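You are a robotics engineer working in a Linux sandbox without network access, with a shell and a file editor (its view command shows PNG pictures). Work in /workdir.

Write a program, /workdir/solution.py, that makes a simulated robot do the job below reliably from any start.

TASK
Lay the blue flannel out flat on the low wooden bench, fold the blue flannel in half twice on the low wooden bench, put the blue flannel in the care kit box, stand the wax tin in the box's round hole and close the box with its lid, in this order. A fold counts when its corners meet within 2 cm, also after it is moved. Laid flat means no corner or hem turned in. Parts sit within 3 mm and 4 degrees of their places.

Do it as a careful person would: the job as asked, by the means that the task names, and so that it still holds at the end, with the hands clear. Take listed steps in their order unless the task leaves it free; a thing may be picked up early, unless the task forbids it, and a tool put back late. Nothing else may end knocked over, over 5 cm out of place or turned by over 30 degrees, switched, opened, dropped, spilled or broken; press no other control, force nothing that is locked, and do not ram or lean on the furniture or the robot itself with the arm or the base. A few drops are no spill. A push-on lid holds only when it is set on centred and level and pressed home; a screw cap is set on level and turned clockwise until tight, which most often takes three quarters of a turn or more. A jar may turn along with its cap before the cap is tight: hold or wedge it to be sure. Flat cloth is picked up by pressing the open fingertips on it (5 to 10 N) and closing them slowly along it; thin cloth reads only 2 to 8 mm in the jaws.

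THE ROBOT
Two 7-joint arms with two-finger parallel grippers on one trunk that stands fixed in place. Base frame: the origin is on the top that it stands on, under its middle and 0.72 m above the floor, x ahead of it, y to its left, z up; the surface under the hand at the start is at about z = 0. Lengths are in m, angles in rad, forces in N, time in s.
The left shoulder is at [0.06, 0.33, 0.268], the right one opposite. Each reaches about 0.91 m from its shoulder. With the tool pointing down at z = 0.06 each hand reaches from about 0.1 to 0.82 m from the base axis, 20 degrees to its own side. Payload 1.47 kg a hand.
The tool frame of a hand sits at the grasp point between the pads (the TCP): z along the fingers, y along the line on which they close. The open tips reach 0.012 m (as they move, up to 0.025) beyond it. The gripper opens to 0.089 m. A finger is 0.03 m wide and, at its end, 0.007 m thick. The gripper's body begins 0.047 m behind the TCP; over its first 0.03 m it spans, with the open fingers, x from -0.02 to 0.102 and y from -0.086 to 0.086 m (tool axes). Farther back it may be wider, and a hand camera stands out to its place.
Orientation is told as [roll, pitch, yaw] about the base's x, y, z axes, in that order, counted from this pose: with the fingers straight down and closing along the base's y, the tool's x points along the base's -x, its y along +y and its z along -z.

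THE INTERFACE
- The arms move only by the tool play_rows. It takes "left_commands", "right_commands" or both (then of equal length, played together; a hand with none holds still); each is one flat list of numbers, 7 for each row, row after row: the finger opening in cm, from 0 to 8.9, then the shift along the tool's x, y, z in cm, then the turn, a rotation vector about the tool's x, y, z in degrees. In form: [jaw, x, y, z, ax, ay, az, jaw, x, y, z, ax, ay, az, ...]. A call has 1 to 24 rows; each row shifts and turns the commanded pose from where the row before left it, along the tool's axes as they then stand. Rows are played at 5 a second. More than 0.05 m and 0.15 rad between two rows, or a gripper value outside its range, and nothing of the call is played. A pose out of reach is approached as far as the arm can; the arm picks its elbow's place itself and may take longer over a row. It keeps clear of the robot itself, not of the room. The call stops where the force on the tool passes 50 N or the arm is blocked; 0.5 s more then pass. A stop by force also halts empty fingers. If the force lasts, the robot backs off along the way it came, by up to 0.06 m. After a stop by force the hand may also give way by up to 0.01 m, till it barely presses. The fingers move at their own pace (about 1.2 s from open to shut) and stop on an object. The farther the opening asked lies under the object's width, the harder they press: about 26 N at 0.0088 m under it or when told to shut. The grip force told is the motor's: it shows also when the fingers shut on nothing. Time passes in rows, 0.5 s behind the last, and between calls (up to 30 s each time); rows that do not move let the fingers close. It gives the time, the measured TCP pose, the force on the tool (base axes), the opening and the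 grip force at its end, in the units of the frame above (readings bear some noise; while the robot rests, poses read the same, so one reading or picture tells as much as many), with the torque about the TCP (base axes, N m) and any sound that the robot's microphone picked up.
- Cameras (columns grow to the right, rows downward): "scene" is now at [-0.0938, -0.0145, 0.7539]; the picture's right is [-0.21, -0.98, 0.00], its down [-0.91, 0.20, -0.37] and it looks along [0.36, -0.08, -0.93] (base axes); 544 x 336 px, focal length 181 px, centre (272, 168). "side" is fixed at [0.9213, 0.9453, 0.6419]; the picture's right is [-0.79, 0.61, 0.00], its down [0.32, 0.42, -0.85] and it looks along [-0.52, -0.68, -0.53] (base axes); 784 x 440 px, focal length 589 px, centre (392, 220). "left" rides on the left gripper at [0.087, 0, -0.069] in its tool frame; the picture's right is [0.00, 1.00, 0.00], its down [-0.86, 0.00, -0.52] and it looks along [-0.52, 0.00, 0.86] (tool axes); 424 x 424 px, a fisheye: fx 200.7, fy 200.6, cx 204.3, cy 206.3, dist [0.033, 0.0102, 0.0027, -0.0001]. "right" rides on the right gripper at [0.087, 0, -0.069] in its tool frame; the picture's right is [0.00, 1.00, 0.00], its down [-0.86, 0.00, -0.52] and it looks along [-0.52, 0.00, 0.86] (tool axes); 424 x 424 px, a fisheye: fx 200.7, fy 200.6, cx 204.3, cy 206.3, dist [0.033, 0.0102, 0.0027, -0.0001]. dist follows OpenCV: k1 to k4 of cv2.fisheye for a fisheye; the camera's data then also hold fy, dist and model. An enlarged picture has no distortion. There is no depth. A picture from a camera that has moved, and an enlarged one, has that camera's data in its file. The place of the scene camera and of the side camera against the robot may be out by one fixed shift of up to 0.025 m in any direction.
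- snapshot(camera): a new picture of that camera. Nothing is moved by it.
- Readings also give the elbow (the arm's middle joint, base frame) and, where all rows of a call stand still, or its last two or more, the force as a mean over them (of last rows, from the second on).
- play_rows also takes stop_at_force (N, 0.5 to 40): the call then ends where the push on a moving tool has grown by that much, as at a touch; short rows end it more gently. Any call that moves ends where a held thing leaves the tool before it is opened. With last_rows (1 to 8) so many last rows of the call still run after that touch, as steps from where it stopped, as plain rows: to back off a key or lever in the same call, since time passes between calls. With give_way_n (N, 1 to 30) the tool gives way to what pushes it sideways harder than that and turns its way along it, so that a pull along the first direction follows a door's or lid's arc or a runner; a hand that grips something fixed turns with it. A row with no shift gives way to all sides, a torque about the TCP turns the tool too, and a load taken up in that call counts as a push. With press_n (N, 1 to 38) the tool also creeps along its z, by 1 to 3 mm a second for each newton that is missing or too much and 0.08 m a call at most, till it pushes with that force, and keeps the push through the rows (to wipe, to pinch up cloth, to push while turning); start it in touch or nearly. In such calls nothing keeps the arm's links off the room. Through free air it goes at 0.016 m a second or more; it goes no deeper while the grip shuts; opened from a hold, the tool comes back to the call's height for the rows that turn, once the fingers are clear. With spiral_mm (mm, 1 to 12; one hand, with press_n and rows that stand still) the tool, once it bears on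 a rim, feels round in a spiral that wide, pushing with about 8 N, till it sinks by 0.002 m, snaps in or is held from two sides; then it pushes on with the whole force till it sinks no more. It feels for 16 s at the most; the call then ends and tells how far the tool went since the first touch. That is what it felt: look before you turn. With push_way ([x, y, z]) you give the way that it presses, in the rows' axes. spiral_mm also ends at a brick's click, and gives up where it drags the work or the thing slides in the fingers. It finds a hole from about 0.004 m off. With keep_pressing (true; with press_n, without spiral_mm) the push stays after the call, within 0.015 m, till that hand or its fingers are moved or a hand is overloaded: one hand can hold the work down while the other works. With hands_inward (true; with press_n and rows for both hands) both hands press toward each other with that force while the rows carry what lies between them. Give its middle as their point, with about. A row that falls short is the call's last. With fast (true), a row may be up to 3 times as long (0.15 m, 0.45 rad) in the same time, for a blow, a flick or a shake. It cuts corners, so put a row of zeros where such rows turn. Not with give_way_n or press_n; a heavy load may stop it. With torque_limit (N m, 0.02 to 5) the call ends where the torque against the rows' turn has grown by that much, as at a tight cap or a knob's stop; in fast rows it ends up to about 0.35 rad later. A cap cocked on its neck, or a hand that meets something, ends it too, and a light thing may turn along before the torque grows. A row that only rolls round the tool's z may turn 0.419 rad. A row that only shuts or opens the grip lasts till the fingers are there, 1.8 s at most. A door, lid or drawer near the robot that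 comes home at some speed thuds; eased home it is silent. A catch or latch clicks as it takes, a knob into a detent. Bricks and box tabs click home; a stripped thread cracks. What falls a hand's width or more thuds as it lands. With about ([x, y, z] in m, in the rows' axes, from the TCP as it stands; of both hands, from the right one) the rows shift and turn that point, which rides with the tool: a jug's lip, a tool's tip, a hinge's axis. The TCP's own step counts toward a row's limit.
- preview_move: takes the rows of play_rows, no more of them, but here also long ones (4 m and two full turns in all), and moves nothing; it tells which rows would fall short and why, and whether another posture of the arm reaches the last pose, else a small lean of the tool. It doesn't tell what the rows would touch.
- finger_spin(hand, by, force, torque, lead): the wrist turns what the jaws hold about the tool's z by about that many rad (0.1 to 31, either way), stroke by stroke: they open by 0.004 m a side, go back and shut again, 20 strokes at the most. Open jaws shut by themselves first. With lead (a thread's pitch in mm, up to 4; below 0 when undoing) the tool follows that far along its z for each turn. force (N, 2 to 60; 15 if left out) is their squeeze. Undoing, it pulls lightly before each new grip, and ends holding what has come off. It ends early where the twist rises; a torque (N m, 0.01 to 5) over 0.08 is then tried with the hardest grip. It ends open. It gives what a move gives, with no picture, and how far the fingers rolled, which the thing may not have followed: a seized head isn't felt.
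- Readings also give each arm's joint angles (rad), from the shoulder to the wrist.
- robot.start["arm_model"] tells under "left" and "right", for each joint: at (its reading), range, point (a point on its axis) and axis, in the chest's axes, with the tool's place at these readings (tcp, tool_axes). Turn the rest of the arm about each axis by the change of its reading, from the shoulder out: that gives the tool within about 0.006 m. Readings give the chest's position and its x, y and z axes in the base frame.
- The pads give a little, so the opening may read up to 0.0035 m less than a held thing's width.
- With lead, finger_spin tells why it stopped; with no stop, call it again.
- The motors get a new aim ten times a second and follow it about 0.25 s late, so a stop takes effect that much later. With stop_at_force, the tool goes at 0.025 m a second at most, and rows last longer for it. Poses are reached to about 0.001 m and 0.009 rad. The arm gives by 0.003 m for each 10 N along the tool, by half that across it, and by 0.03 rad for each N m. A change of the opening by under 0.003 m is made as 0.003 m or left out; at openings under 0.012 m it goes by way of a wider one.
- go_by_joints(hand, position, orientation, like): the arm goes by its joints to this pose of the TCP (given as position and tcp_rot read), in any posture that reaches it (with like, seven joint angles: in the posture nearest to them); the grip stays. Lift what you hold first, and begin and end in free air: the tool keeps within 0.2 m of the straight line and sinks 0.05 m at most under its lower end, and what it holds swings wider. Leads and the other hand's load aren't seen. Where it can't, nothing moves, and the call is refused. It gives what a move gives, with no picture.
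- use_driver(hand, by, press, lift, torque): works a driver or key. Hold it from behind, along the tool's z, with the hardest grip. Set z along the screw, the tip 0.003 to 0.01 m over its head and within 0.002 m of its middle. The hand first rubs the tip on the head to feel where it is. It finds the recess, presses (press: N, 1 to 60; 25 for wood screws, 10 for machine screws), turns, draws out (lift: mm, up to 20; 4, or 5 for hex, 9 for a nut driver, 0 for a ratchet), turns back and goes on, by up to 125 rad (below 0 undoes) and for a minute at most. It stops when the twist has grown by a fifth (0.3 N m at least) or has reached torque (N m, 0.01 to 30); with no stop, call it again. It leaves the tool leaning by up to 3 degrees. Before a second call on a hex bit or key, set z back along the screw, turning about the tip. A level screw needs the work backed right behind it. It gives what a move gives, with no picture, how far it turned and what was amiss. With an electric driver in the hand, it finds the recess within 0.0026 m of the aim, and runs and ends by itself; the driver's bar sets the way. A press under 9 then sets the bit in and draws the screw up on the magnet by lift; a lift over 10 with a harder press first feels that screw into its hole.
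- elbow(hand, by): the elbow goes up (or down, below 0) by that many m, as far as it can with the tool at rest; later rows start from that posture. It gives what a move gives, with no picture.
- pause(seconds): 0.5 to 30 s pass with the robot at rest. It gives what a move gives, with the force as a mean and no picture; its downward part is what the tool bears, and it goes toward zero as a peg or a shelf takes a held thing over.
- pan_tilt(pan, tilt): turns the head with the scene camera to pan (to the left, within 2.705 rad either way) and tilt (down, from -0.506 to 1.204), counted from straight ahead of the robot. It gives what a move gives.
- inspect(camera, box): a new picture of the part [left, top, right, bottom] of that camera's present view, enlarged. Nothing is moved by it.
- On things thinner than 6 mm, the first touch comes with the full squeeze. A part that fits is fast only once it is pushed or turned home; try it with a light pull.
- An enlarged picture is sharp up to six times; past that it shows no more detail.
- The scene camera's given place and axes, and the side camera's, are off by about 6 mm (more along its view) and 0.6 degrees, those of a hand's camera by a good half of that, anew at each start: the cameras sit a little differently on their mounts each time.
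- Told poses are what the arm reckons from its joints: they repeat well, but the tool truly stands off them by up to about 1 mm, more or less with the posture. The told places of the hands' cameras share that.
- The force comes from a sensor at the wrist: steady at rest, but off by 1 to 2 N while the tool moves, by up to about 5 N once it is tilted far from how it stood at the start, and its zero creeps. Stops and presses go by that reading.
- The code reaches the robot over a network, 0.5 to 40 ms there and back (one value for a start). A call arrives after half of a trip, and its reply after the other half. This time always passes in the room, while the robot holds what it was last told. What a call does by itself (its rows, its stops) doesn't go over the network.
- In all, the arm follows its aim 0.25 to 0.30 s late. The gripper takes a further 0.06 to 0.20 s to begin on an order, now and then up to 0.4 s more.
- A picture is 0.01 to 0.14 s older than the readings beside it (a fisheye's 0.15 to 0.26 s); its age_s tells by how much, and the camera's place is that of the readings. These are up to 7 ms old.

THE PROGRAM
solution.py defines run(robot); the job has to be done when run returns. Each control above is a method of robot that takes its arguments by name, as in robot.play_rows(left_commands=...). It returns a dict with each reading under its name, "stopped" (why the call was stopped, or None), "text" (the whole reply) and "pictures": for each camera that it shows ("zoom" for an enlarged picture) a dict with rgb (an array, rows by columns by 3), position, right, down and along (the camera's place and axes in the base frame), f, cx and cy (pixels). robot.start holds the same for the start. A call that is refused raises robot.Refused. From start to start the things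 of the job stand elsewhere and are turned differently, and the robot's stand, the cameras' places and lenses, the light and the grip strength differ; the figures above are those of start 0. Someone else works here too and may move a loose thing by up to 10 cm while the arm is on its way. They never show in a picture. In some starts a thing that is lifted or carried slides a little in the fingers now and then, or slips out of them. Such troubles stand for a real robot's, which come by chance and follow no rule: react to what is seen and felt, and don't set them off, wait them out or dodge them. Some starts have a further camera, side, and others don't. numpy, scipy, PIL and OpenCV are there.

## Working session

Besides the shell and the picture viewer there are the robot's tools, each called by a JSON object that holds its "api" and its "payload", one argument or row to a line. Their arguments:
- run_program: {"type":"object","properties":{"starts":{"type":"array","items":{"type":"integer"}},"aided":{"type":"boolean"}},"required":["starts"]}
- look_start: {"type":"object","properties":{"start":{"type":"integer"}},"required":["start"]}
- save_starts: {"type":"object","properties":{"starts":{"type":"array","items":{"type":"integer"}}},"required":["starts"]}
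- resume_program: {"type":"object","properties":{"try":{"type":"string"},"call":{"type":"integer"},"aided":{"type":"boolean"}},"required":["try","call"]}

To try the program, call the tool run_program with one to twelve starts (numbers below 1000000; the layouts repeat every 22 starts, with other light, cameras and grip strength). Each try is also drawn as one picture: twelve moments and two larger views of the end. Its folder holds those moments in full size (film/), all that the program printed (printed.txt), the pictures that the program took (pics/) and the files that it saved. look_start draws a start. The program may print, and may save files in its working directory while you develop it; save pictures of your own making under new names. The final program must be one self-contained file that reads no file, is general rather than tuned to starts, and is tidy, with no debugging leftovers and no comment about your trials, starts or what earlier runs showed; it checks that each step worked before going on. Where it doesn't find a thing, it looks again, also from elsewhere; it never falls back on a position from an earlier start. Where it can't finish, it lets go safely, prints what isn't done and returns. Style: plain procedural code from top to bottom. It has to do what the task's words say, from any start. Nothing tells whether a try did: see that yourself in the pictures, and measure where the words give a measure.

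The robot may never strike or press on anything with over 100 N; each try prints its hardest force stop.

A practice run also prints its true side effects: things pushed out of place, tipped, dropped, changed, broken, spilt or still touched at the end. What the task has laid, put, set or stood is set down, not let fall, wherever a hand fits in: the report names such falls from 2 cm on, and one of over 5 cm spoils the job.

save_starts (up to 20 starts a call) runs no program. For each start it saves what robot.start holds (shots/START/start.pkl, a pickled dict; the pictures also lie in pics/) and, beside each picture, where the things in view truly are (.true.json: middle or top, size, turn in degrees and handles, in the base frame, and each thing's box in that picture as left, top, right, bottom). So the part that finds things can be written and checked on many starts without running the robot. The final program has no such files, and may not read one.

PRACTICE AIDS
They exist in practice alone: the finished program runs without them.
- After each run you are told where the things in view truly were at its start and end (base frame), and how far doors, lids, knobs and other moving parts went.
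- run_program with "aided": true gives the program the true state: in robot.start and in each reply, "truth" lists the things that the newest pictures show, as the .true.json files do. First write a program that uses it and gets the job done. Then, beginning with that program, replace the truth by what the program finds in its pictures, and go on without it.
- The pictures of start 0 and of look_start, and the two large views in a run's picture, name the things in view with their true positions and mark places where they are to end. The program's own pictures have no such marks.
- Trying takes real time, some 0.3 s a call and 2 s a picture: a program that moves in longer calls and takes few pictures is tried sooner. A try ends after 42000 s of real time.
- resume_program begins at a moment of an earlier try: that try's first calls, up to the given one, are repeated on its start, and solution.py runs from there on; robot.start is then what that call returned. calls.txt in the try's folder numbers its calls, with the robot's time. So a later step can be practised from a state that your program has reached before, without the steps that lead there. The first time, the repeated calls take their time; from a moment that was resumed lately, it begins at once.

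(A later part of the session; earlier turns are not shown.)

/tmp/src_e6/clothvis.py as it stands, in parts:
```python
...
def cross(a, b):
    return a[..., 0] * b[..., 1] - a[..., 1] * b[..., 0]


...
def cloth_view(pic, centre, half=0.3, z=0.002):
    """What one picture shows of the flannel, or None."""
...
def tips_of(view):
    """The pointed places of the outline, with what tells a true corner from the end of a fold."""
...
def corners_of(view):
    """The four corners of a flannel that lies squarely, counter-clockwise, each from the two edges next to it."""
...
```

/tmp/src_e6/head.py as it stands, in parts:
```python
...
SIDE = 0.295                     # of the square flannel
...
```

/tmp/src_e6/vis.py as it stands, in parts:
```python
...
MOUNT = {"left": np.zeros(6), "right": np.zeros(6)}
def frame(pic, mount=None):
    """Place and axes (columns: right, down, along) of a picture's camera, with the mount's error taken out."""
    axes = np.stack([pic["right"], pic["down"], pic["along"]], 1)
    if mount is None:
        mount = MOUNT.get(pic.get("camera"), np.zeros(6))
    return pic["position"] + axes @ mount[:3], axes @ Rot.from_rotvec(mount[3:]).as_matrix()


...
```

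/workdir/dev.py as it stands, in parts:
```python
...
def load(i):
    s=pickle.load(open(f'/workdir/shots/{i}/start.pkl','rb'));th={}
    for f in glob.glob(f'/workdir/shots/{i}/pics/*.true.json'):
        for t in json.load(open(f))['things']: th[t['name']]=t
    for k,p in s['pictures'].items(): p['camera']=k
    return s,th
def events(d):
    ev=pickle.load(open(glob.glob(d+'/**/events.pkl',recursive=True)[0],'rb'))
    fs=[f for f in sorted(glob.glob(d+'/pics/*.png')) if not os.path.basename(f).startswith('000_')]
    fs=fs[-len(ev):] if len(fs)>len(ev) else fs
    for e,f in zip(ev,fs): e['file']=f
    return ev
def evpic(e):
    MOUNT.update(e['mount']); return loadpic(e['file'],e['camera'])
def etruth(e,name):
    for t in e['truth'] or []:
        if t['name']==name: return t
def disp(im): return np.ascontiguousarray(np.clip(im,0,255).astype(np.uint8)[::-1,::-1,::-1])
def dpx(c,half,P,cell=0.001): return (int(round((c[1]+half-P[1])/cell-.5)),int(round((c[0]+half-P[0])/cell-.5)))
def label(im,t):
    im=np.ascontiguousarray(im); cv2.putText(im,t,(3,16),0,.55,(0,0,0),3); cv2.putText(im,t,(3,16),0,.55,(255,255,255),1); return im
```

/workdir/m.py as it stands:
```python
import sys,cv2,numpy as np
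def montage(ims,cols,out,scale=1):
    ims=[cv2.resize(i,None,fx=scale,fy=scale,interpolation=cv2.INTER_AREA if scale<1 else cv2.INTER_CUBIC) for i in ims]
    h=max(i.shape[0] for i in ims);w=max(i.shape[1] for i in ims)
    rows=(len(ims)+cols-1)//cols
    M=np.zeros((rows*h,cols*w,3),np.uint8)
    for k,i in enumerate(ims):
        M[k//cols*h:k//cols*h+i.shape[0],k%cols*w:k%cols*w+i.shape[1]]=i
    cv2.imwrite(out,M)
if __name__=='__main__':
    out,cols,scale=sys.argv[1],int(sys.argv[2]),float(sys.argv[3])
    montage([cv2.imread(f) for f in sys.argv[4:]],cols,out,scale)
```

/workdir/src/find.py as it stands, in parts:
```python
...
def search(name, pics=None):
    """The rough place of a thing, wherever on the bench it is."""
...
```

View /tmp/a.png

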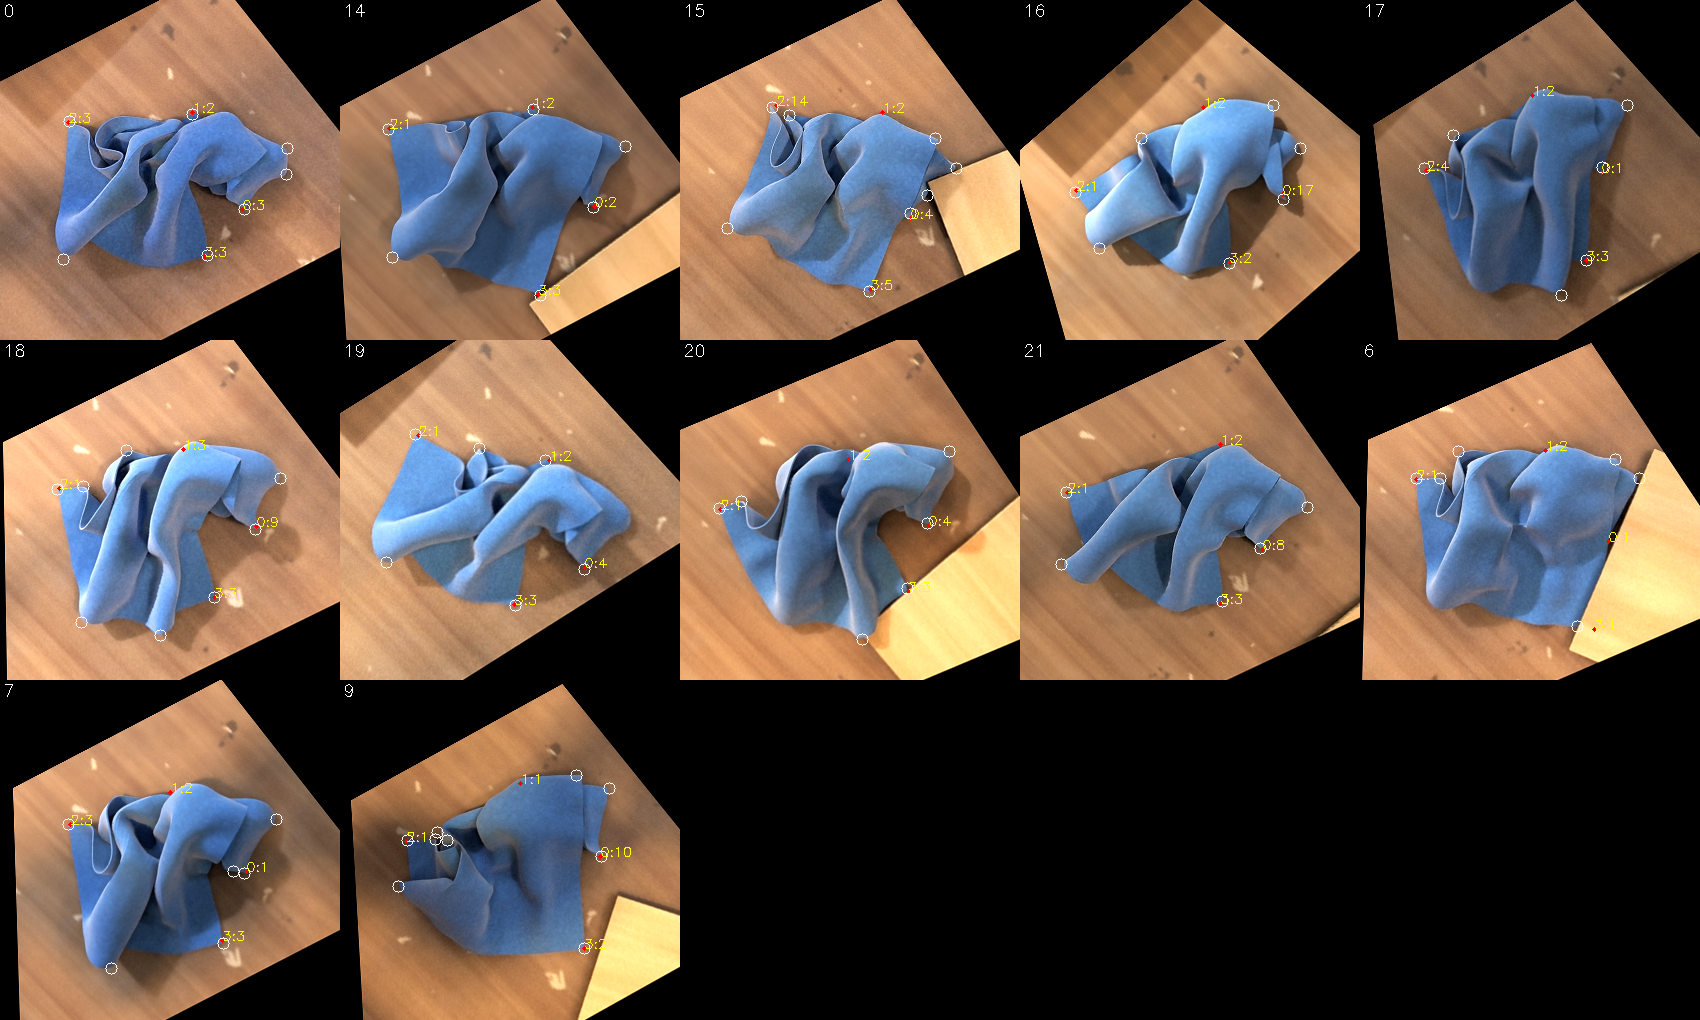

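```bash
cd /workdir; cat > tipf.py <<'E'
exec(open('/workdir/dev.py').read())
data=[]
for d in sorted(glob.glob('runs/008_*'))+sorted(glob.glob('runs/006_*'))+sorted(glob.glob('runs/007_*')):
    ev=events(d)
    es=[e for e in ev if e['tag']=='close'][:4] or [e for e in ev if e['tag']=='survey'][:4]
    later=[e for e in ev if any(e['mount']['left'])]
    if not later or len(es)<4: print('skip',d); continue
    t=etruth(es[0],'blue flannel'); c=np.array(t['centre'][:2])
    vs=[]
    for e in es:
        p=evpic(e); MOUNT.update(later[0]['mount'])
        v=cloth_view(p,c,0.22)
        if v: vs.append({'tips':tips_of(v),'eye':frame(p)[0],'outline':v['outline'],'centre':v['centre'],'whole':v['whole']})
    data.append((d[5:],t,vs))
pickle.dump(data,open('/tmp/tips.pkl','wb'))
E
python3 tipf.py; cat > tipg.py <<'E'
exec(open('/workdir/dev.py').read())
data=pickle.load(open('/tmp/tips.pkl','rb'))
def crossing(eyes,points):
    d=np.c_[points,[0.002]*len(points)]-eyes; d/=np.linalg.norm(d,axis=1)[:,None]
    A=np.eye(3)-d[:,:,None]*d[:,None]
    p=np.linalg.solve(A.sum(0)+np.diag([0,0,1e-4]),np.einsum('kij,kj->i',A,eyes))
    return p,np.linalg.norm(np.einsum('kij,kj->ki',A,p-eyes),axis=1).max()
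rows=[]
for name,t,vs in data:
    pool=[dict(tp,eye=v['eye'],view=k) for k,v in enumerate(vs) for tp in v['tips']]
    groups=[]
    for tp in sorted(pool,key=lambda t:t['blunt']+abs(t['angle']-88)/5000):
        for g in groups:
            if np.linalg.norm(g[0]['point']-tp['point'])<0.012 and all(o['view']!=tp['view'] for o in g) and g[0]['inward']@tp['inward']>0.7: g.append(tp); break
        else: groups.append([tp])
    oc=np.array(t['own_corners'])
    for g in groups:
        if len(g)<2: continue
        p,res=crossing(np.array([x['eye'] for x in g]),np.array([x['point'] for x in g]))
        dd=np.linalg.norm(oc[:,:2]-p[:2],axis=1); k=dd.argmin() if dd.min()<0.007 else -1
        med=lambda key:np.median([x[key] for x in g],0)
        rows.append((name,k,len(g),p[2]*1000,res*1000,med('angle'),np.std([x['angle'] for x in g]),med('blunt')*1000,*med('straight'),med('creased')*100,oc[k,2]*1000 if k>=0 else -1))
for r in sorted(rows,key=lambda r:(r[1],r[0])):
    if r[0].startswith('008') or (r[1]<0 and r[2]>=3 and r[3]<8 and 65<r[5]<105): print('%-12s k%2d n%d z%5.1f res%4.1f ang%4.0f sd%3.0f blunt%4.1f str%3.0f%3.0f cr%4.1f tz%3.0f'%r)
E
python3 tipg.py
```

```text
006_start12  k-1 n4 z  7.6 res 3.8 ang  97 sd 12 blunt 3.4 str 18 24 cr 2.9 tz -1
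006_start2   k-1 n4 z  6.0 res 6.0 ang  96 sd  8 blunt 2.3 str 30 56 cr 5.0 tz -1
007_start12  k-1 n3 z  7.7 res 0.9 ang  86 sd  7 blunt 4.0 str 16 32 cr 2.9 tz -1
007_start5   k-1 n4 z  7.7 res 3.7 ang 101 sd  5 blunt 2.6 str 22 36 cr 3.9 tz -1
008_start0   k-1 n3 z 24.8 res 5.0 ang  85 sd 21 blunt 3.7 str 20 20 cr 4.6 tz -1
008_start0   k-1 n3 z 19.8 res 0.8 ang 114 sd  7 blunt 2.4 str 28 48 cr 3.8 tz -1
008_start0   k-1 n4 z  7.5 res 1.0 ang 118 sd  6 blunt 2.6 str 26 30 cr 3.9 tz -1
008_start0   k-1 n2 z  8.8 res 1.6 ang 126 sd 17 blunt 4.0 str 16 18 cr10.8 tz -1
008_start14  k-1 n4 z  7.3 res 4.4 ang 101 sd  9 blunt 2.9 str 22 32 cr 4.7 tz -1
008_start15  k-1 n2 z 32.5 res 0.6 ang  99 sd  9 blunt 1.2 str 16 54 cr 2.9 tz -1
008_start15  k-1 n4 z  9.7 res 0.9 ang  75 sd  6 blunt 2.1 str 28 32 cr 6.7 tz -1
008_start15  k-1 n2 z 34.0 res 0.3 ang 101 sd  9 blunt 3.4 str 18 24 cr 4.3 tz -1
008_start15  k-1 n2 z 29.0 res 0.2 ang 121 sd  6 blunt 1.2 str 16 52 cr 3.8 tz -1
008_start15  k-1 n3 z  4.8 res 1.3 ang 140 sd  7 blunt 3.3 str 16 28 cr 5.8 tz -1
008_start15  k-1 n2 z 13.3 res 0.0 ang 172 sd  1 blunt26.7 str 16 22 cr12.0 tz -1
008_start16  k-1 n3 z 19.4 res 1.1 ang 106 sd  3 blunt 1.2 str 24 44 cr 4.0 tz -1
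008_start16  k-1 n4 z  7.9 res 2.2 ang 105 sd  5 blunt 2.4 str 20 22 cr10.1 tz -1
008_start16  k-1 n2 z 26.9 res 0.2 ang 116 sd  0 blunt 2.1 str 16 26 cr 5.4 tz -1
008_start17  k-1 n4 z  8.3 res 2.0 ang 100 sd  6 blunt 3.0 str 18 60 cr 5.3 tz -1
008_start17  k-1 n2 z 19.2 res 0.5 ang  92 sd  4 blunt 3.6 str 34 48 cr 5.0 tz -1
008_start17  k-1 n4 z 13.5 res 4.4 ang 120 sd  3 blunt 2.1 str 28 36 cr 9.4 tz -1
008_start18  k-1 n3 z 10.7 res 1.6 ang 140 sd 19 blunt 2.1 str 16 20 cr 8.7 tz -1
008_start18  k-1 n2 z 37.0 res 0.9 ang  98 sd 14 blunt 3.3 str 22 36 cr10.1 tz -1
008_start18  k-1 n2 z 27.6 res 0.5 ang 102 sd  0 blunt 2.9 str 22 22 cr 4.3 tz -1
008_start18  k-1 n4 z  8.6 res 2.1 ang 111 sd  3 blunt 2.6 str 26 26 cr 3.1 tz -1
008_start18  k-1 n4 z 15.9 res 2.5 ang 125 sd  3 blunt 1.5 str 24 30 cr25.8 tz -1
008_start18  k-1 n3 z 11.5 res 2.0 ang 127 sd  2 blunt 2.3 str 24 32 cr 4.4 tz -1
008_start19  k-1 n4 z 17.4 res 2.2 ang 106 sd  9 blunt 1.6 str 20 38 cr12.9 tz -1
008_start19  k-1 n2 z  4.6 res 3.3 ang 113 sd  8 blunt 2.7 str 20 32 cr 4.0 tz -1
008_start19  k-1 n3 z 25.8 res 1.5 ang 120 sd  9 blunt 2.1 str 16 20 cr 6.0 tz -1
008_start20  k-1 n3 z 23.2 res 1.3 ang 104 sd  4 blunt 2.5 str 24 60 cr 4.5 tz -1
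008_start20  k-1 n2 z 22.0 res 0.4 ang 105 sd  1 blunt 2.1 str 16 22 cr 3.7 tz -1
008_start20  k-1 n2 z 21.2 res 0.4 ang 120 sd 10 blunt 2.4 str 16 32 cr 3.9 tz -1
008_start20  k-1 n3 z  7.4 res 1.6 ang 126 sd  5 blunt 1.5 str 24 32 cr 6.2 tz -1
008_start21  k-1 n4 z 26.4 res 1.8 ang  92 sd  4 blunt 3.0 str 20 28 cr 3.1 tz -1
008_start21  k-1 n4 z  5.9 res 2.6 ang 103 sd  7 blunt 2.7 str 20 30 cr 2.4 tz -1
008_start21  k-1 n2 z 12.2 res 0.2 ang 123 sd  3 blunt 2.7 str 18 22 cr 2.9 tz -1
008_start6   k-1 n3 z 22.7 res 2.0 ang 105 sd  8 blunt 2.7 str 24 32 cr13.9 tz -1
008_start6   k-1 n4 z  6.9 res 1.2 ang  99 sd  3 blunt 2.5 str 20 60 cr 3.3 tz -1
008_start6   k-1 n4 z  5.5 res 1.9 ang 108 sd  1 blunt 1.0 str 58 60 cr 4.3 tz -1
008_start6   k-1 n2 z 23.4 res 1.8 ang 121 sd 13 blunt 1.4 str 16 30 cr 2.8 tz -1
008_start6   k-1 n2 z 22.0 res 0.3 ang 136 sd 11 blunt 1.6 str 16 30 cr 3.1 tz -1
008_start6   k-1 n3 z  6.9 res 0.9 ang 134 sd 10 blunt 2.1 str 16 28 cr10.4 tz -1
008_start7   k-1 n2 z  8.4 res 0.5 ang 113 sd  5 blunt 2.1 str 22 32 cr14.0 tz -1
008_start7   k-1 n4 z  8.0 res 2.7 ang 116 sd  5 blunt 2.5 str 20 34 cr 4.6 tz -1
008_start7   k-1 n2 z 30.0 res 0.2 ang 117 sd  2 blunt 1.8 str 16 22 cr 4.6 tz -1
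008_start9   k-1 n4 z  5.1 res 2.5 ang  92 sd  4 blunt 2.2 str 22 56 cr 2.6 tz -1
008_start9   k-1 n3 z 22.7 res 2.8 ang 127 sd 15 blunt 1.2 str 16 60 cr 2.0 tz -1
008_start9   k-1 n3 z 22.8 res 2.5 ang  86 sd 22 blunt 3.0 str 16 16 cr 4.5 tz -1
008_start9   k-1 n2 z 23.0 res 1.5 ang 110 sd  6 blunt 2.0 str 18 46 cr12.3 tz -1
008_start0   k 0 n4 z  2.7 res 0.9 ang  78 sd 11 blunt 1.0 str 22 32 cr10.7 tz  3
008_start14  k 0 n4 z  0.7 res 2.1 ang  75 sd 12 blunt 2.7 str 16 44 cr 5.6 tz  2
008_start15  k 0 n2 z  2.6 res 0.1 ang 152 sd  7 blunt 4.4 str 16 22 cr 3.9 tz  4
008_start16  k 0 n4 z 15.8 res 1.8 ang  55 sd 10 blunt 3.6 str 16 36 cr 7.9 tz 17
008_start17  k 0 n4 z  3.1 res 1.2 ang 138 sd  5 blunt 3.2 str 16 60 cr 3.3 tz  1
008_start18  k 0 n4 z  9.5 res 1.1 ang  51 sd 14 blunt 2.6 str 20 24 cr 6.9 tz  9
008_start19  k 0 n4 z  2.7 res 1.0 ang  68 sd 12 blunt 2.6 str 30 40 cr 7.1 tz  4
008_start20  k 0 n4 z  0.4 res 0.9 ang  74 sd 14 blunt 1.5 str 24 38 cr 4.0 tz  4
008_start21  k 0 n4 z  8.8 res 0.8 ang  77 sd 12 blunt 1.8 str 20 32 cr10.5 tz  8
008_start7   k 0 n4 z  1.9 res 0.7 ang  84 sd 19 blunt 2.2 str 24 40 cr 9.1 tz  1
008_start9   k 0 n4 z  8.7 res 5.2 ang  53 sd  9 blunt 1.8 str 16 20 cr 3.2 tz 10
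008_start0   k 1 n2 z -2.5 res 0.1 ang 143 sd  1 blunt 2.7 str 16 16 cr11.1 tz  2
008_start14  k 1 n2 z -4.3 res 0.2 ang 144 sd  1 blunt 1.8 str 16 16 cr 3.9 tz  2
008_start19  k 1 n2 z -4.7 res 0.1 ang 144 sd  1 blunt 1.7 str 20 26 cr 8.9 tz  2
008_start0   k 2 n4 z  3.2 res 1.3 ang  81 sd  4 blunt 1.6 str 24 60 cr 5.6 tz  3
008_start14  k 2 n4 z  1.8 res 0.4 ang  89 sd  1 blunt 1.1 str 60 60 cr 1.1 tz  1
008_start15  k 2 n4 z 12.5 res 0.9 ang  58 sd 13 blunt 0.7 str 20 52 cr 9.9 tz 14
008_start16  k 2 n4 z  3.9 res 0.7 ang  88 sd  1 blunt 1.3 str 24 56 cr 4.8 tz  1
008_start17  k 2 n4 z  3.1 res 0.7 ang  76 sd  5 blunt 2.3 str 20 60 cr 7.3 tz  4
008_start18  k 2 n4 z  1.6 res 0.7 ang  85 sd  2 blunt 1.8 str 30 60 cr 3.5 tz  1
008_start19  k 2 n4 z  3.1 res 0.4 ang  86 sd  0 blunt 1.8 str 60 60 cr 1.2 tz  1
008_start20  k 2 n4 z  1.9 res 0.4 ang  86 sd  2 blunt 1.5 str 28 60 cr 3.4 tz  1
008_start21  k 2 n4 z  1.5 res 0.5 ang  89 sd  1 blunt 1.3 str 52 58 cr 3.7 tz  1
008_start6   k 2 n4 z  2.3 res 0.6 ang  84 sd  2 blunt 1.1 str 28 60 cr 3.6 tz  1
008_start7   k 2 n4 z  3.5 res 0.6 ang  86 sd  2 blunt 1.1 str 24 60 cr 4.7 tz  3
008_start9   k 2 n4 z  0.7 res 1.1 ang  89 sd  2 blunt 0.8 str 30 40 cr 3.4 tz  1
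008_start0   k 3 n4 z  4.0 res 0.7 ang 100 sd  1 blunt 2.0 str 46 48 cr 1.5 tz  3
008_start14  k 3 n4 z  3.7 res 0.9 ang  90 sd  1 blunt 1.9 str 56 60 cr 2.0 tz  3
008_start15  k 3 n4 z  4.7 res 0.7 ang  98 sd  1 blunt 1.0 str 44 60 cr 3.7 tz  5
008_start16  k 3 n4 z  2.0 res 0.8 ang 102 sd  1 blunt 1.0 str 48 56 cr 2.3 tz  2
008_start17  k 3 n4 z  2.7 res 1.3 ang 106 sd 12 blunt 1.2 str 16 60 cr 5.1 tz  3
008_start18  k 3 n4 z  3.4 res 0.2 ang  97 sd  1 blunt 1.9 str 38 60 cr 4.0 tz  3
008_start19  k 3 n4 z  3.1 res 0.6 ang  96 sd  1 blunt 1.2 str 52 60 cr 2.0 tz  3
008_start20  k 3 n4 z  4.1 res 0.7 ang 101 sd  1 blunt 1.9 str 38 60 cr 5.2 tz  3
008_start21  k 3 n4 z  2.0 res 0.3 ang  94 sd  1 blunt 1.3 str 42 58 cr 1.4 tz  3
008_start7   k 3 n4 z  3.8 res 0.7 ang  95 sd  1 blunt 2.1 str 52 60 cr 6.5 tz  3
008_start9   k 3 n4 z  1.3 res 0.5 ang  93 sd  1 blunt 1.8 str 60 60 cr 1.1 tz  2
```

```bash
cd /workdir; cat > flatf.py <<'E'
exec(open('/workdir/dev.py').read())
ims=[]
for d in sys.argv[2:]:
    for e in events(d):
        if not __import__('re').search(sys.argv[1],e['tag']): continue
        t=etruth(e,'blue flannel')
        if not t: continue
        p=evpic(e); oc=np.array(t['own_corners']); c=np.array(t['centre'][:2])
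        v=cloth_view(p,c,0.24)
        if v is None or t['lies_open']<0.78: continue
        q=corners_of(v); L=v['outline']
        gaps=np.linalg.norm(L[:,None]-q[None],axis=-1).min(0)
        sides=np.linalg.norm(q-np.roll(q,1,0),axis=1)
        ed=np.roll(q,-1,0)-q; ins=(cross(ed[:,None],L[None]-q[:,None])/np.linalg.norm(ed,axis=1)[:,None]).min(0)
        print(d[5:],'%-7s'%e['tag'],'open %.2f z%2.0f'%(t['lies_open'],t['top_z']*1000),'true',np.sort(np.linalg.norm(oc-np.roll(oc,1,0),axis=1)*1000).round().astype(int),'| area %.3f'%(v['area']/SIDE**2),np.sort(sides*1000).round().astype(int),'gap',np.sort(gaps*1000).round().astype(int),'dev %.0f %.0f'%(ins.min()*1000,ins.max()*1000))
        im=disp(v['image']*1.2)
        for k,x in enumerate(oc): cv2.circle(im,dpx(c,0.24,x),3,(0,0,255),-1)
        ims.append(label(cv2.resize(im,(320,320),interpolation=cv2.INTER_AREA),d.split('start')[1]+' %s %.2f'%(e['tag'],t['lies_open'])))
montage(ims[:30],6,'/tmp/a.png',1)
E
python3 flatf.py '^(flat|smooth)$' runs/008_* runs/009_*
```

```text
008_start0 flat    open 0.83 z29 true [242 277 279 292] | area 0.850 [243 272 276 293] gap [2 3 3 4] dev -15 24
008_start0 flat    open 0.88 z13 true [221 231 291 294] | area 0.878 [246 263 293 304] gap [1 2 2 5] dev -4 4
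008_start0 flat    open 0.82 z18 true [195 230 277 294] | area 0.839 [239 246 297 303] gap [0 1 2 7] dev -3 5
008_start14 flat    open 0.89 z29 true [253 273 287 295] | area 0.897 [249 275 278 288] gap [0 1 1 4] dev -15 8
008_start14 flat    open 0.98 z12 true [280 290 291 295] | area 0.980 [278 290 291 300] gap [1 1 1 3] dev -5 3
008_start14 smooth  open 0.99 z 7 true [290 295 296 296] | area 1.006 [294 296 296 299] gap [0 2 2 4] dev -2 3
008_start15 flat    open 0.86 z33 true [229 283 286 294] | area 0.853 [230 282 283 286] gap [0 1 2 4] dev -16 18
008_start15 flat    open 0.93 z16 true [269 275 291 298] | area 0.958 [278 284 294 299] gap [0 2 2 5] dev -3 3
008_start15 smooth  open 0.86 z19 true [272 280 287 288] | area 0.860 [269 272 290 290] gap [1 2 3 7] dev -11 14
008_start15 flat    open 0.89 z14 true [249 255 291 297] | area 0.896 [261 268 287 298] gap [1 2 2 4] dev -8 5
008_start15 smooth  open 0.88 z13 true [252 260 295 295] | area 0.880 [268 275 298 298] gap [2 3 4 4] dev -1 11
008_start15 flat    open 0.89 z15 true [248 251 292 295] | area 0.898 [261 262 290 298] gap [1 2 2 4] dev -15 6
008_start15 smooth  open 0.82 z21 true [231 257 282 287] | area 0.827 [249 266 282 286] gap [1 1 1 9] dev -19 27
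008_start17 flat    open 0.80 z33 true [201 268 273 284] | area 0.820 [268 278 278 288] gap [ 2  2  4 62] dev -9 43
008_start18 flat    open 0.84 z29 true [232 274 280 290] | area 0.853 [237 266 276 280] gap [0 1 2 3] dev -22 11
008_start18 flat    open 0.95 z14 true [283 287 289 293] | area 0.969 [282 289 291 294] gap [1 1 1 3] dev -7 4
008_start18 smooth  open 1.00 z 7 true [293 295 295 296] | area 1.011 [296 298 299 299] gap [1 3 3 4] dev -2 4
008_start19 flat    open 0.80 z43 true [207 262 271 284] | area 0.823 [229 252 269 280] gap [0 2 3 3] dev -26 2
008_start19 flat    open 0.84 z20 true [211 245 288 296] | area 0.873 [256 269 289 303] gap [0 2 2 2] dev -7 11
008_start19 flat    open 0.80 z20 true [161 225 276 294] | area 0.818 [216 247 297 299] gap [ 1  4  4 10] dev -10 10
008_start19 flat    open 0.80 z27 true [214 229 285 293] | area 0.815 [233 242 297 301] gap [2 2 7 7] dev -12 11
008_start20 flat    open 0.83 z34 true [206 269 273 275] | area 0.830 [255 268 278 284] gap [ 1  3  4 55] dev -16 38
008_start20 flat    open 0.87 z20 true [223 281 287 289] | area 0.879 [282 284 289 292] gap [ 1  1  2 52] dev -6 38
008_start20 flat    open 0.88 z20 true [261 266 267 282] | area 0.898 [257 268 279 283] gap [1 2 2 2] dev -28 8
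008_start20 smooth  open 0.95 z19 true [268 273 293 295] | area 0.950 [275 279 293 296] gap [2 2 3 8] dev -14 13
008_start20 flat    open 0.84 z17 true [233 254 262 290] | area 0.846 [248 260 267 291] gap [2 3 4 7] dev -13 9
008_start6 flat    open 0.80 z33 true [248 255 269 282] | area 0.803 [257 258 265 266] gap [1 2 2 7] dev -30 24
008_start6 flat    open 0.83 z19 true [186 265 293 297] | area 0.840 [238 278 281 295] gap [2 2 2 6] dev -13 11
008_start6 flat    open 0.79 z20 true [158 247 286 296] | area 0.803 [259 264 298 303] gap [ 0  1  2 61] dev -5 50
008_start7 flat    open 0.90 z25 true [274 279 284 294] | area 0.910 [269 272 288 295] gap [2 2 3 4] dev -7 10
008_start7 smooth  open 0.95 z10 true [292 292 292 293] | area 0.965 [290 292 293 297] gap [1 2 2 3] dev -4 5
008_start9 flat    open 0.90 z26 true [271 275 277 293] | area 0.897 [267 273 277 292] gap [1 1 2 3] dev -10 10Traceback (most recent call last):
  File "/workdir/flatf.py", line 4, in <module>
    for e in events(d):
             ~~~~~~^^^
  File "<string>", line 20, in events
IndexError: list index out of range
```

View /tmp/a.png

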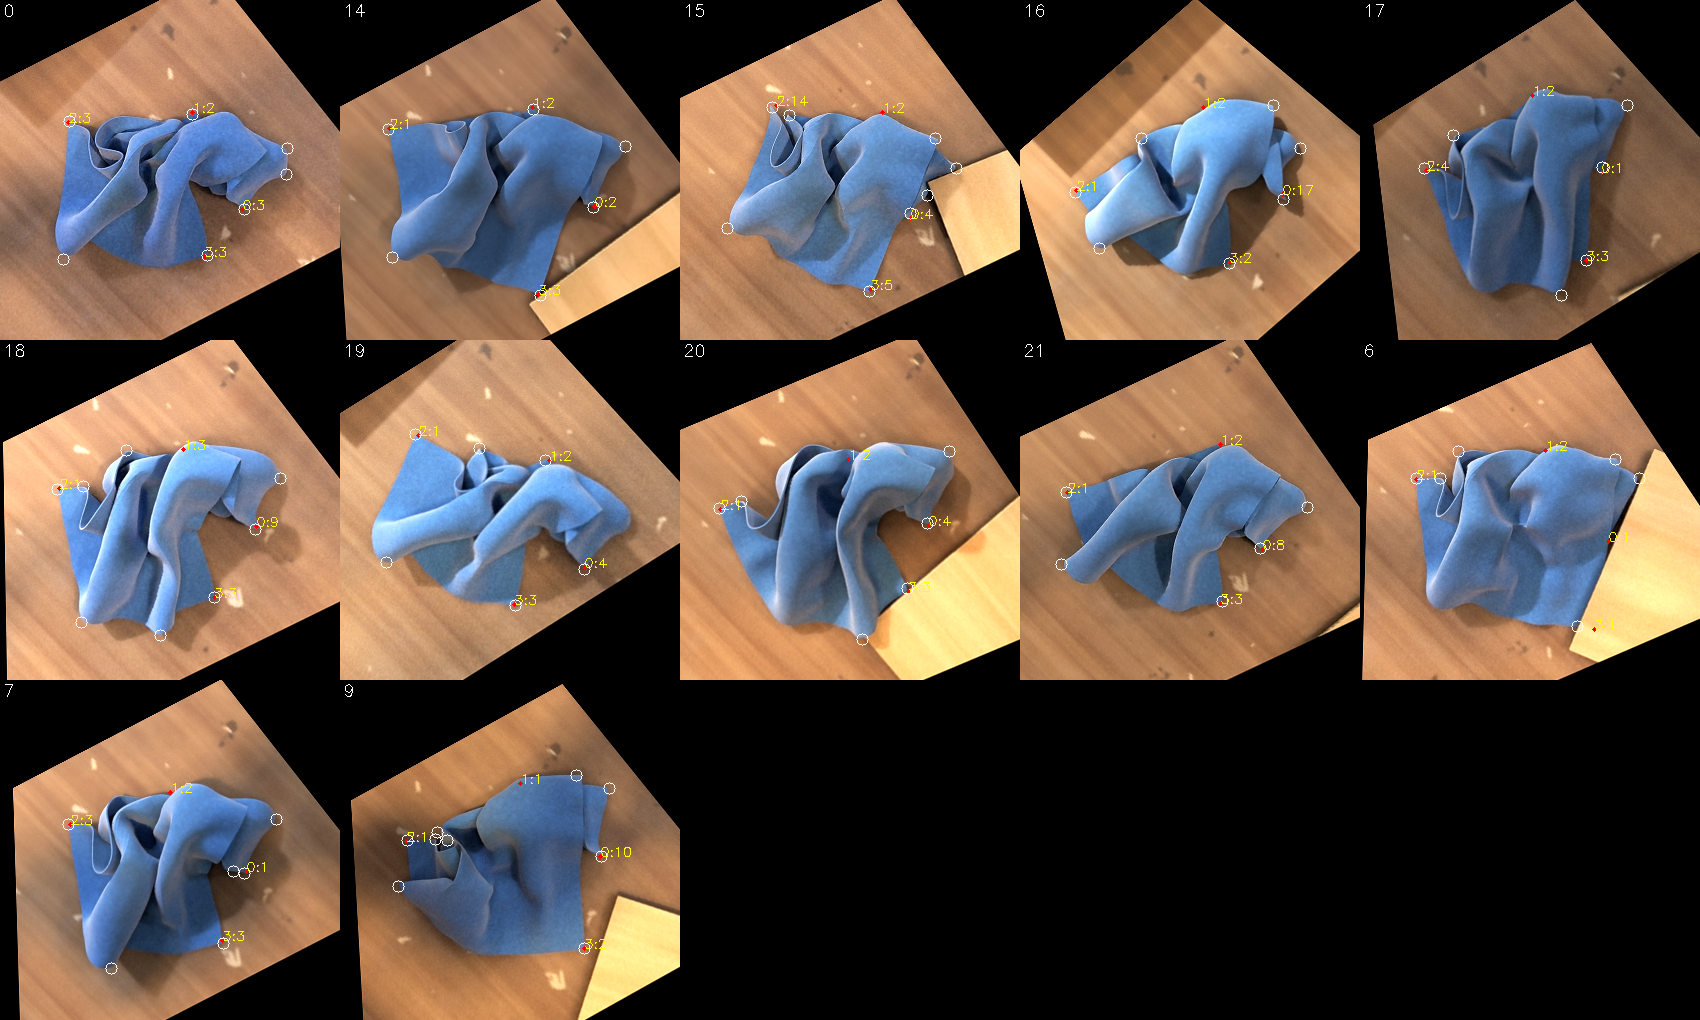

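```bash
cd /workdir; python3 flatf.py '^(flat|smooth)$' runs/008_* >/dev/null
```

```text
(no output)
```

View /tmp/a.png

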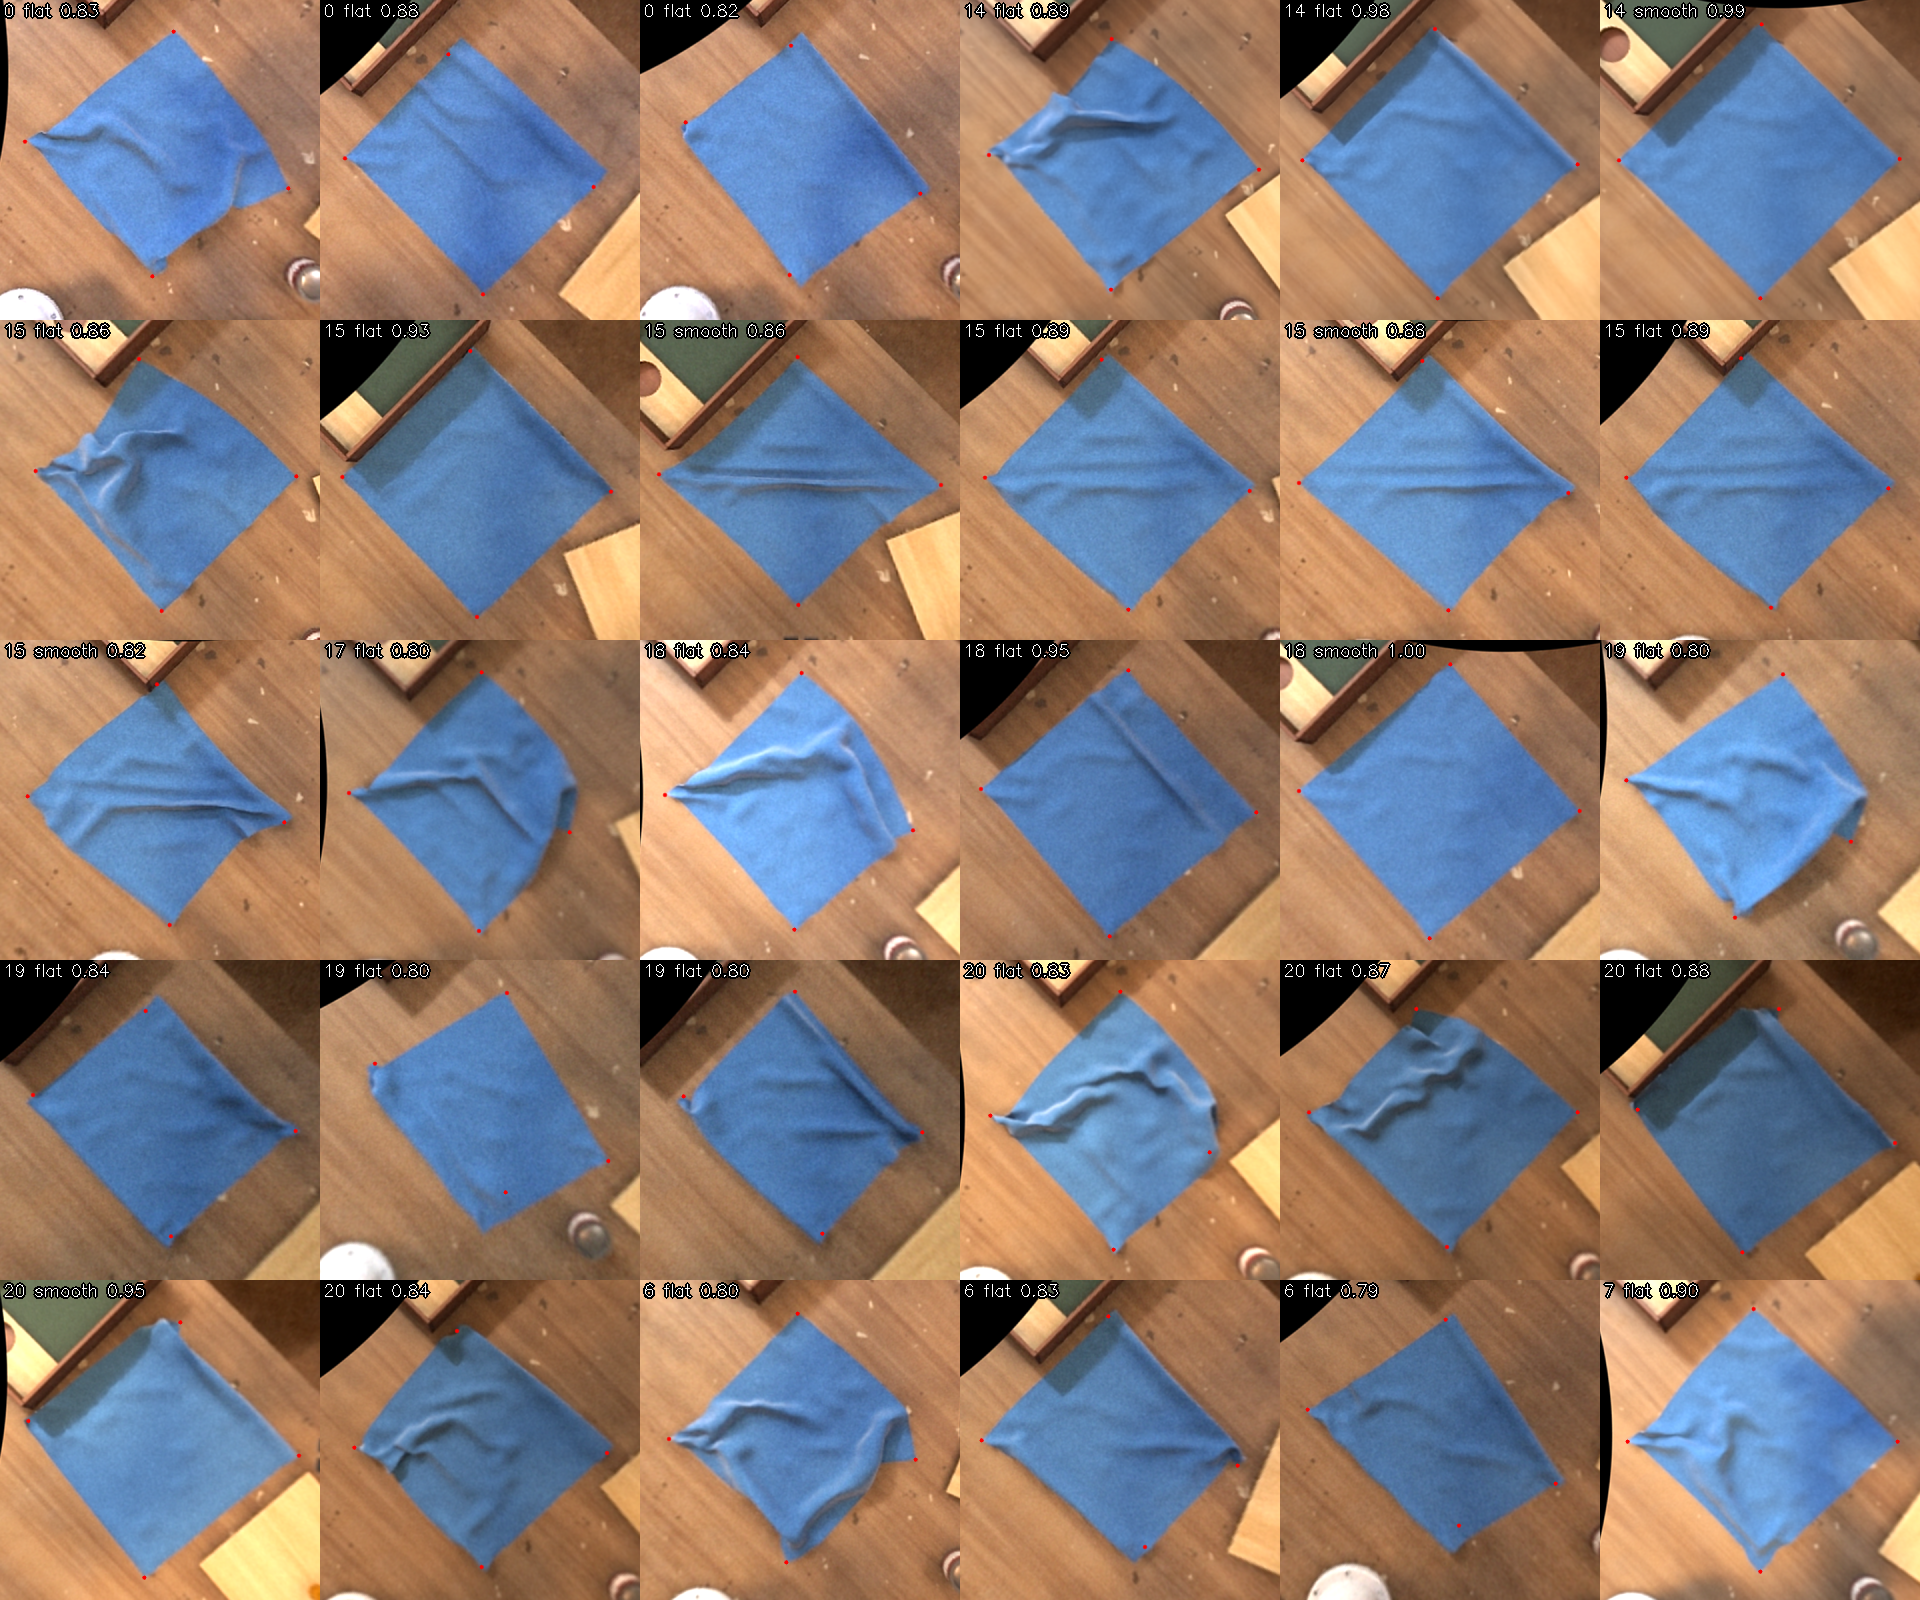

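```bash
cd /workdir; grep -h -A1 " span " runs/008_start{0,14,15,18,19,20,7,9}/log.txt | cut -c1-200 | head -60; cat src/l1.py | head -40
```

```text
[  79.2   754] span 0.26 [ 0.04  0.02 -0.18  0.35  2.96]
[  79.2   756] taut true [[0.337, -0.097, 0.063], [0.571, 0.033, 0.077], [0.549, 0.064, 0.309], [0.341, -0.119, 0.286]] 0.325 0.12
--
[ 137.4  1430] span 0.28400000000000003 [ 0.04 -0.07  0.07  0.18  0.18  0.07  0.18  3.54]
[ 137.4  1432] taut true [[0.164, 0.067, 0.295], [0.376, 0.278, 0.295], [0.367, 0.286, 0.056], [0.17, 0.077, 0.059]] 0.324 0.06
--
[ 189.7  1911] span 0.276 [-0.05 -0.05  0.09 -0.06 -0.11  0.53  5.14]
[ 189.7  1912] taut true [[0.32, -0.112, 0.06], [0.56, 0.05, 0.059], [0.565, 0.062, 0.3], [0.321, -0.11, 0.3]] 0.325 0.06
--
[ 241.6  2381] span 0.228 [0.04]
[ 241.6  2382] taut true [[0.3, 0.237, 0.004], [0.356, 0.225, 0.125], [0.363, 0.245, 0.303], [0.304, 0.319, 0.07]] 0.329 0.09
--
[ 129.9  1260] span 0.23600000000000002 [0.28 1.8 ]
[ 129.9  1262] taut true [[0.414, -0.064, 0.055], [0.621, 0.102, 0.078], [0.597, 0.123, 0.318], [0.421, -0.057, 0.33]] 0.33 0.13
--
[ 180.9  1770] span 0.28400000000000003 [-0.    0.14 -0.04  0.18  0.07  0.18  0.28  2.65]
[ 180.9  1772] taut true [[0.19, 0.136, 0.311], [0.402, 0.35, 0.313], [0.404, 0.344, 0.044], [0.193, 0.15, 0.044]] 0.325 0.05
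--
[ 131.9  1369] span 0.252 [0.14 0.28 0.6  2.55]
[ 131.9  1371] taut true [[0.454, -0.037, 0.052], [0.656, 0.118, 0.115], [0.613, 0.145, 0.321], [0.416, -0.042, 0.324]] 0.343 0.14
--
[ 190.1  1939] span 0.28400000000000003 [-0.04  0.07  0.04 -0.11  0.14  0.28  0.67  4.31]
[ 190.1  1940] taut true [[0.23, 0.127, 0.31], [0.445, 0.342, 0.311], [0.432, 0.352, 0.046], [0.232, 0.144, 0.043]] 0.323 0.06
--
[ 275.7  2528] span 0.276 [-0.28  0.14 -0.11  0.07  0.04  0.18  3.04]
[ 275.7  2530] taut true [[0.419, -0.059, 0.045], [0.623, 0.15, 0.062], [0.631, 0.151, 0.311], [0.417, -0.059, 0.31]] 0.325 0.07
--
[  92.5   917] span 0.252 [ 0.07 -0.04  0.53  2.47]
[  92.5   919] taut true [[0.401, -0.085, 0.043], [0.622, 0.076, 0.082], [0.582, 0.1, 0.309], [0.395, -0.093, 0.331]] 0.331 0.15
--
[ 145.7  1507] span 0.28400000000000003 [ 0.18  0.04  0.21 -0.18  0.11  0.35  0.78  2.86]
[ 145.7  1508] taut true [[0.158, 0.104, 0.309], [0.373, 0.309, 0.299], [0.382, 0.334, 0.062], [0.177, 0.133, 0.04]] 0.323 0.08
--
[  72.1   697] span 0.26 [ 0.1  -0.03  0.17  0.37  3.31]
[  72.1   698] taut true [[0.354, -0.115, 0.062], [0.592, 0.006, 0.066], [0.579, 0.06, 0.33], [0.368, -0.094, 0.298]] 0.33 0.12
--
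[ 127.3  1268] span 0.276 [ 0.07 -0.25 -0.    0.   -0.11 -0.07  1.91]
[ 127.3  1270] taut true [[0.169, 0.098, 0.31], [0.382, 0.303, 0.296], [0.392, 0.319, 0.06], [0.186, 0.126, 0.042]] 0.324 0.1
--
[ 188.2  1902] span 0.29200000000000004 [-0.28  0.12 -0.23 -0.17 -0.18 -0.11  0.06  1.16  3.32]
[ 188.2  1904] taut true [[0.325, -0.138, 0.108], [0.55, 0.029, 0.073], [0.593, 0.071, 0.282], [0.369, -0.106, 0.26]] 0.32 0.1
--
[ 242.1  2391] span 0.276 [-0.18  0.04 -0.11 -0.07 -0.04  0.25  2.72]
[ 242.1  2392] taut true [[0.183, 0.092, 0.303], [0.386, 0.307, 0.296], [0.366, 0.309, 0.06], [0.196, 0.094, 0.081]] 0.323 0.09
--
[ 126.5  1182] span 0.23600000000000002 [0.53 0.74]
[ 126.5  1184] taut true [[0.408, -0.11, 0.043], [0.607, 0.077, 0.077], [0.579, 0.086, 0.311], [0.399, -0.097, 0.331]] 0.331 0.12
--
[ 175.8  1713] span 0.26 [0.   0.28 0.14 0.35 3.11]
[ 175.8  1714] taut true [[0.4, -0.113, 0.044], [0.585, 0.082, 0.062], [0.596, 0.086, 0.309], [0.391, -0.116, 0.314]] 0.334 0.07
--
[ 223.3  2102] span 0.28400000000000003 [0.11 0.46 0.21 0.39 0.42 0.14 0.39 1.48]
[ 223.3  2103] taut true [[0.198, 0.065, 0.313], [0.423, 0.246, 0.279], [0.428, 0.315, 0.097], [0.23, 0.106, 0.053]] 0.324 0.11
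--
[ 291.9  2457] span 0.228 [0.81]
[ 291.9  2459] taut true [[0.388, -0.098, 0.043], [0.599, 0.084, 0.068], [0.586, 0.079, 0.314], [0.405, -0.102, 0.31]] 0.324 0.17
--
[  71.4   695] span 0.26 [-0.07  0.18  0.11  0.78  4.14]
[  71.4   698] taut true [[0.401, -0.106, 0.06], [0.623, 0.066, 0.083], [0.582, 0.1, 0.3], [0.396, -0.104, 0.288]] 0.326 0.11
--

def free_hands():
    for hand in HANDS:
        if JAW[hand] == 0 and holds(hand):
            move({hand: changed(measured(hand), z=0.008)}, step=0.02, stop_at_force=6)
    let_go(HANDS, 0.05)

def run(robot):
    ROBOT.update(robot.start, robot=robot)
    JAW.update({h: width(h) for h in HANDS})
    MOUNT.update(left=np.array([0.0007, 0, -0.0018, 0.0017, 0.0031, -0.0021]), right=np.array([-0.0024, -0.002, -0.0096, -0.0003, 0.004, -0.002]))
    AT.update(box=np.array([0.686, 0.254, np.pi / 4, RIM, 0, 0]), lid=np.array([0.208, -0.213, np.pi / 4, LID_TOP, 0, 0]), tin=np.array([0.12, -0.018, 0, TIN_TOP, 0, 0]), flannel=np.array([0.429, 0.087]))
    V.update({"f1press": 7, "f2press": 7, "bias1": 0.0057, "bias2": 0.0025, "crease in": 0.004, "hem in": 0.001, "open2": 0.045, "lean2": 0.22, "inside": 0.035, "lean3": 0.07, "end": 0.045, "press3": 8})
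    SIDECAM["side"] = {k: np.array(v) for k, v in {'position': [1.352, 0.3699, 0.5947], 'right': [-0.126, 0.992, 0.0], 'down': [0.4617, 0.0586, -0.8851], 'along': [-0.8781, -0.1115, -0.4654], 'f': 604.4, 'cx': 392.0, 'cy': 220.0}.items()}
    if type(robot).__name__ == "Mock": SIDECAM.clear()
    if type(robot).__name__ == "Mock": robot.cloth = rectangle(AT["flannel"], 0.72, (0.295, 0.295)); robot.box[:2] = AT["box"][:2]
    try:
        view = see_closely(0.39, "flat"); log(corners_of(view))
        way = fold_first(corners_of(view))
        view = see_closely(0.33, "fold1"); cloth_stat("fold1"); log(corners_of(view), way)
        way = fold_second(view, way)
        view = see_closely(0.25, "fold2"); cloth_stat("fold2"); log(corners_of(view), way)
        into_box(view, way)
        see_closely(0.27, "boxed"); cloth_stat("boxed")
    except Trouble as e:
        STAT.append(str(e)[:100]); log(traceback.format_exc())
        free_hands()
    print(*STAT, "real", round(time.time() - T0))
```

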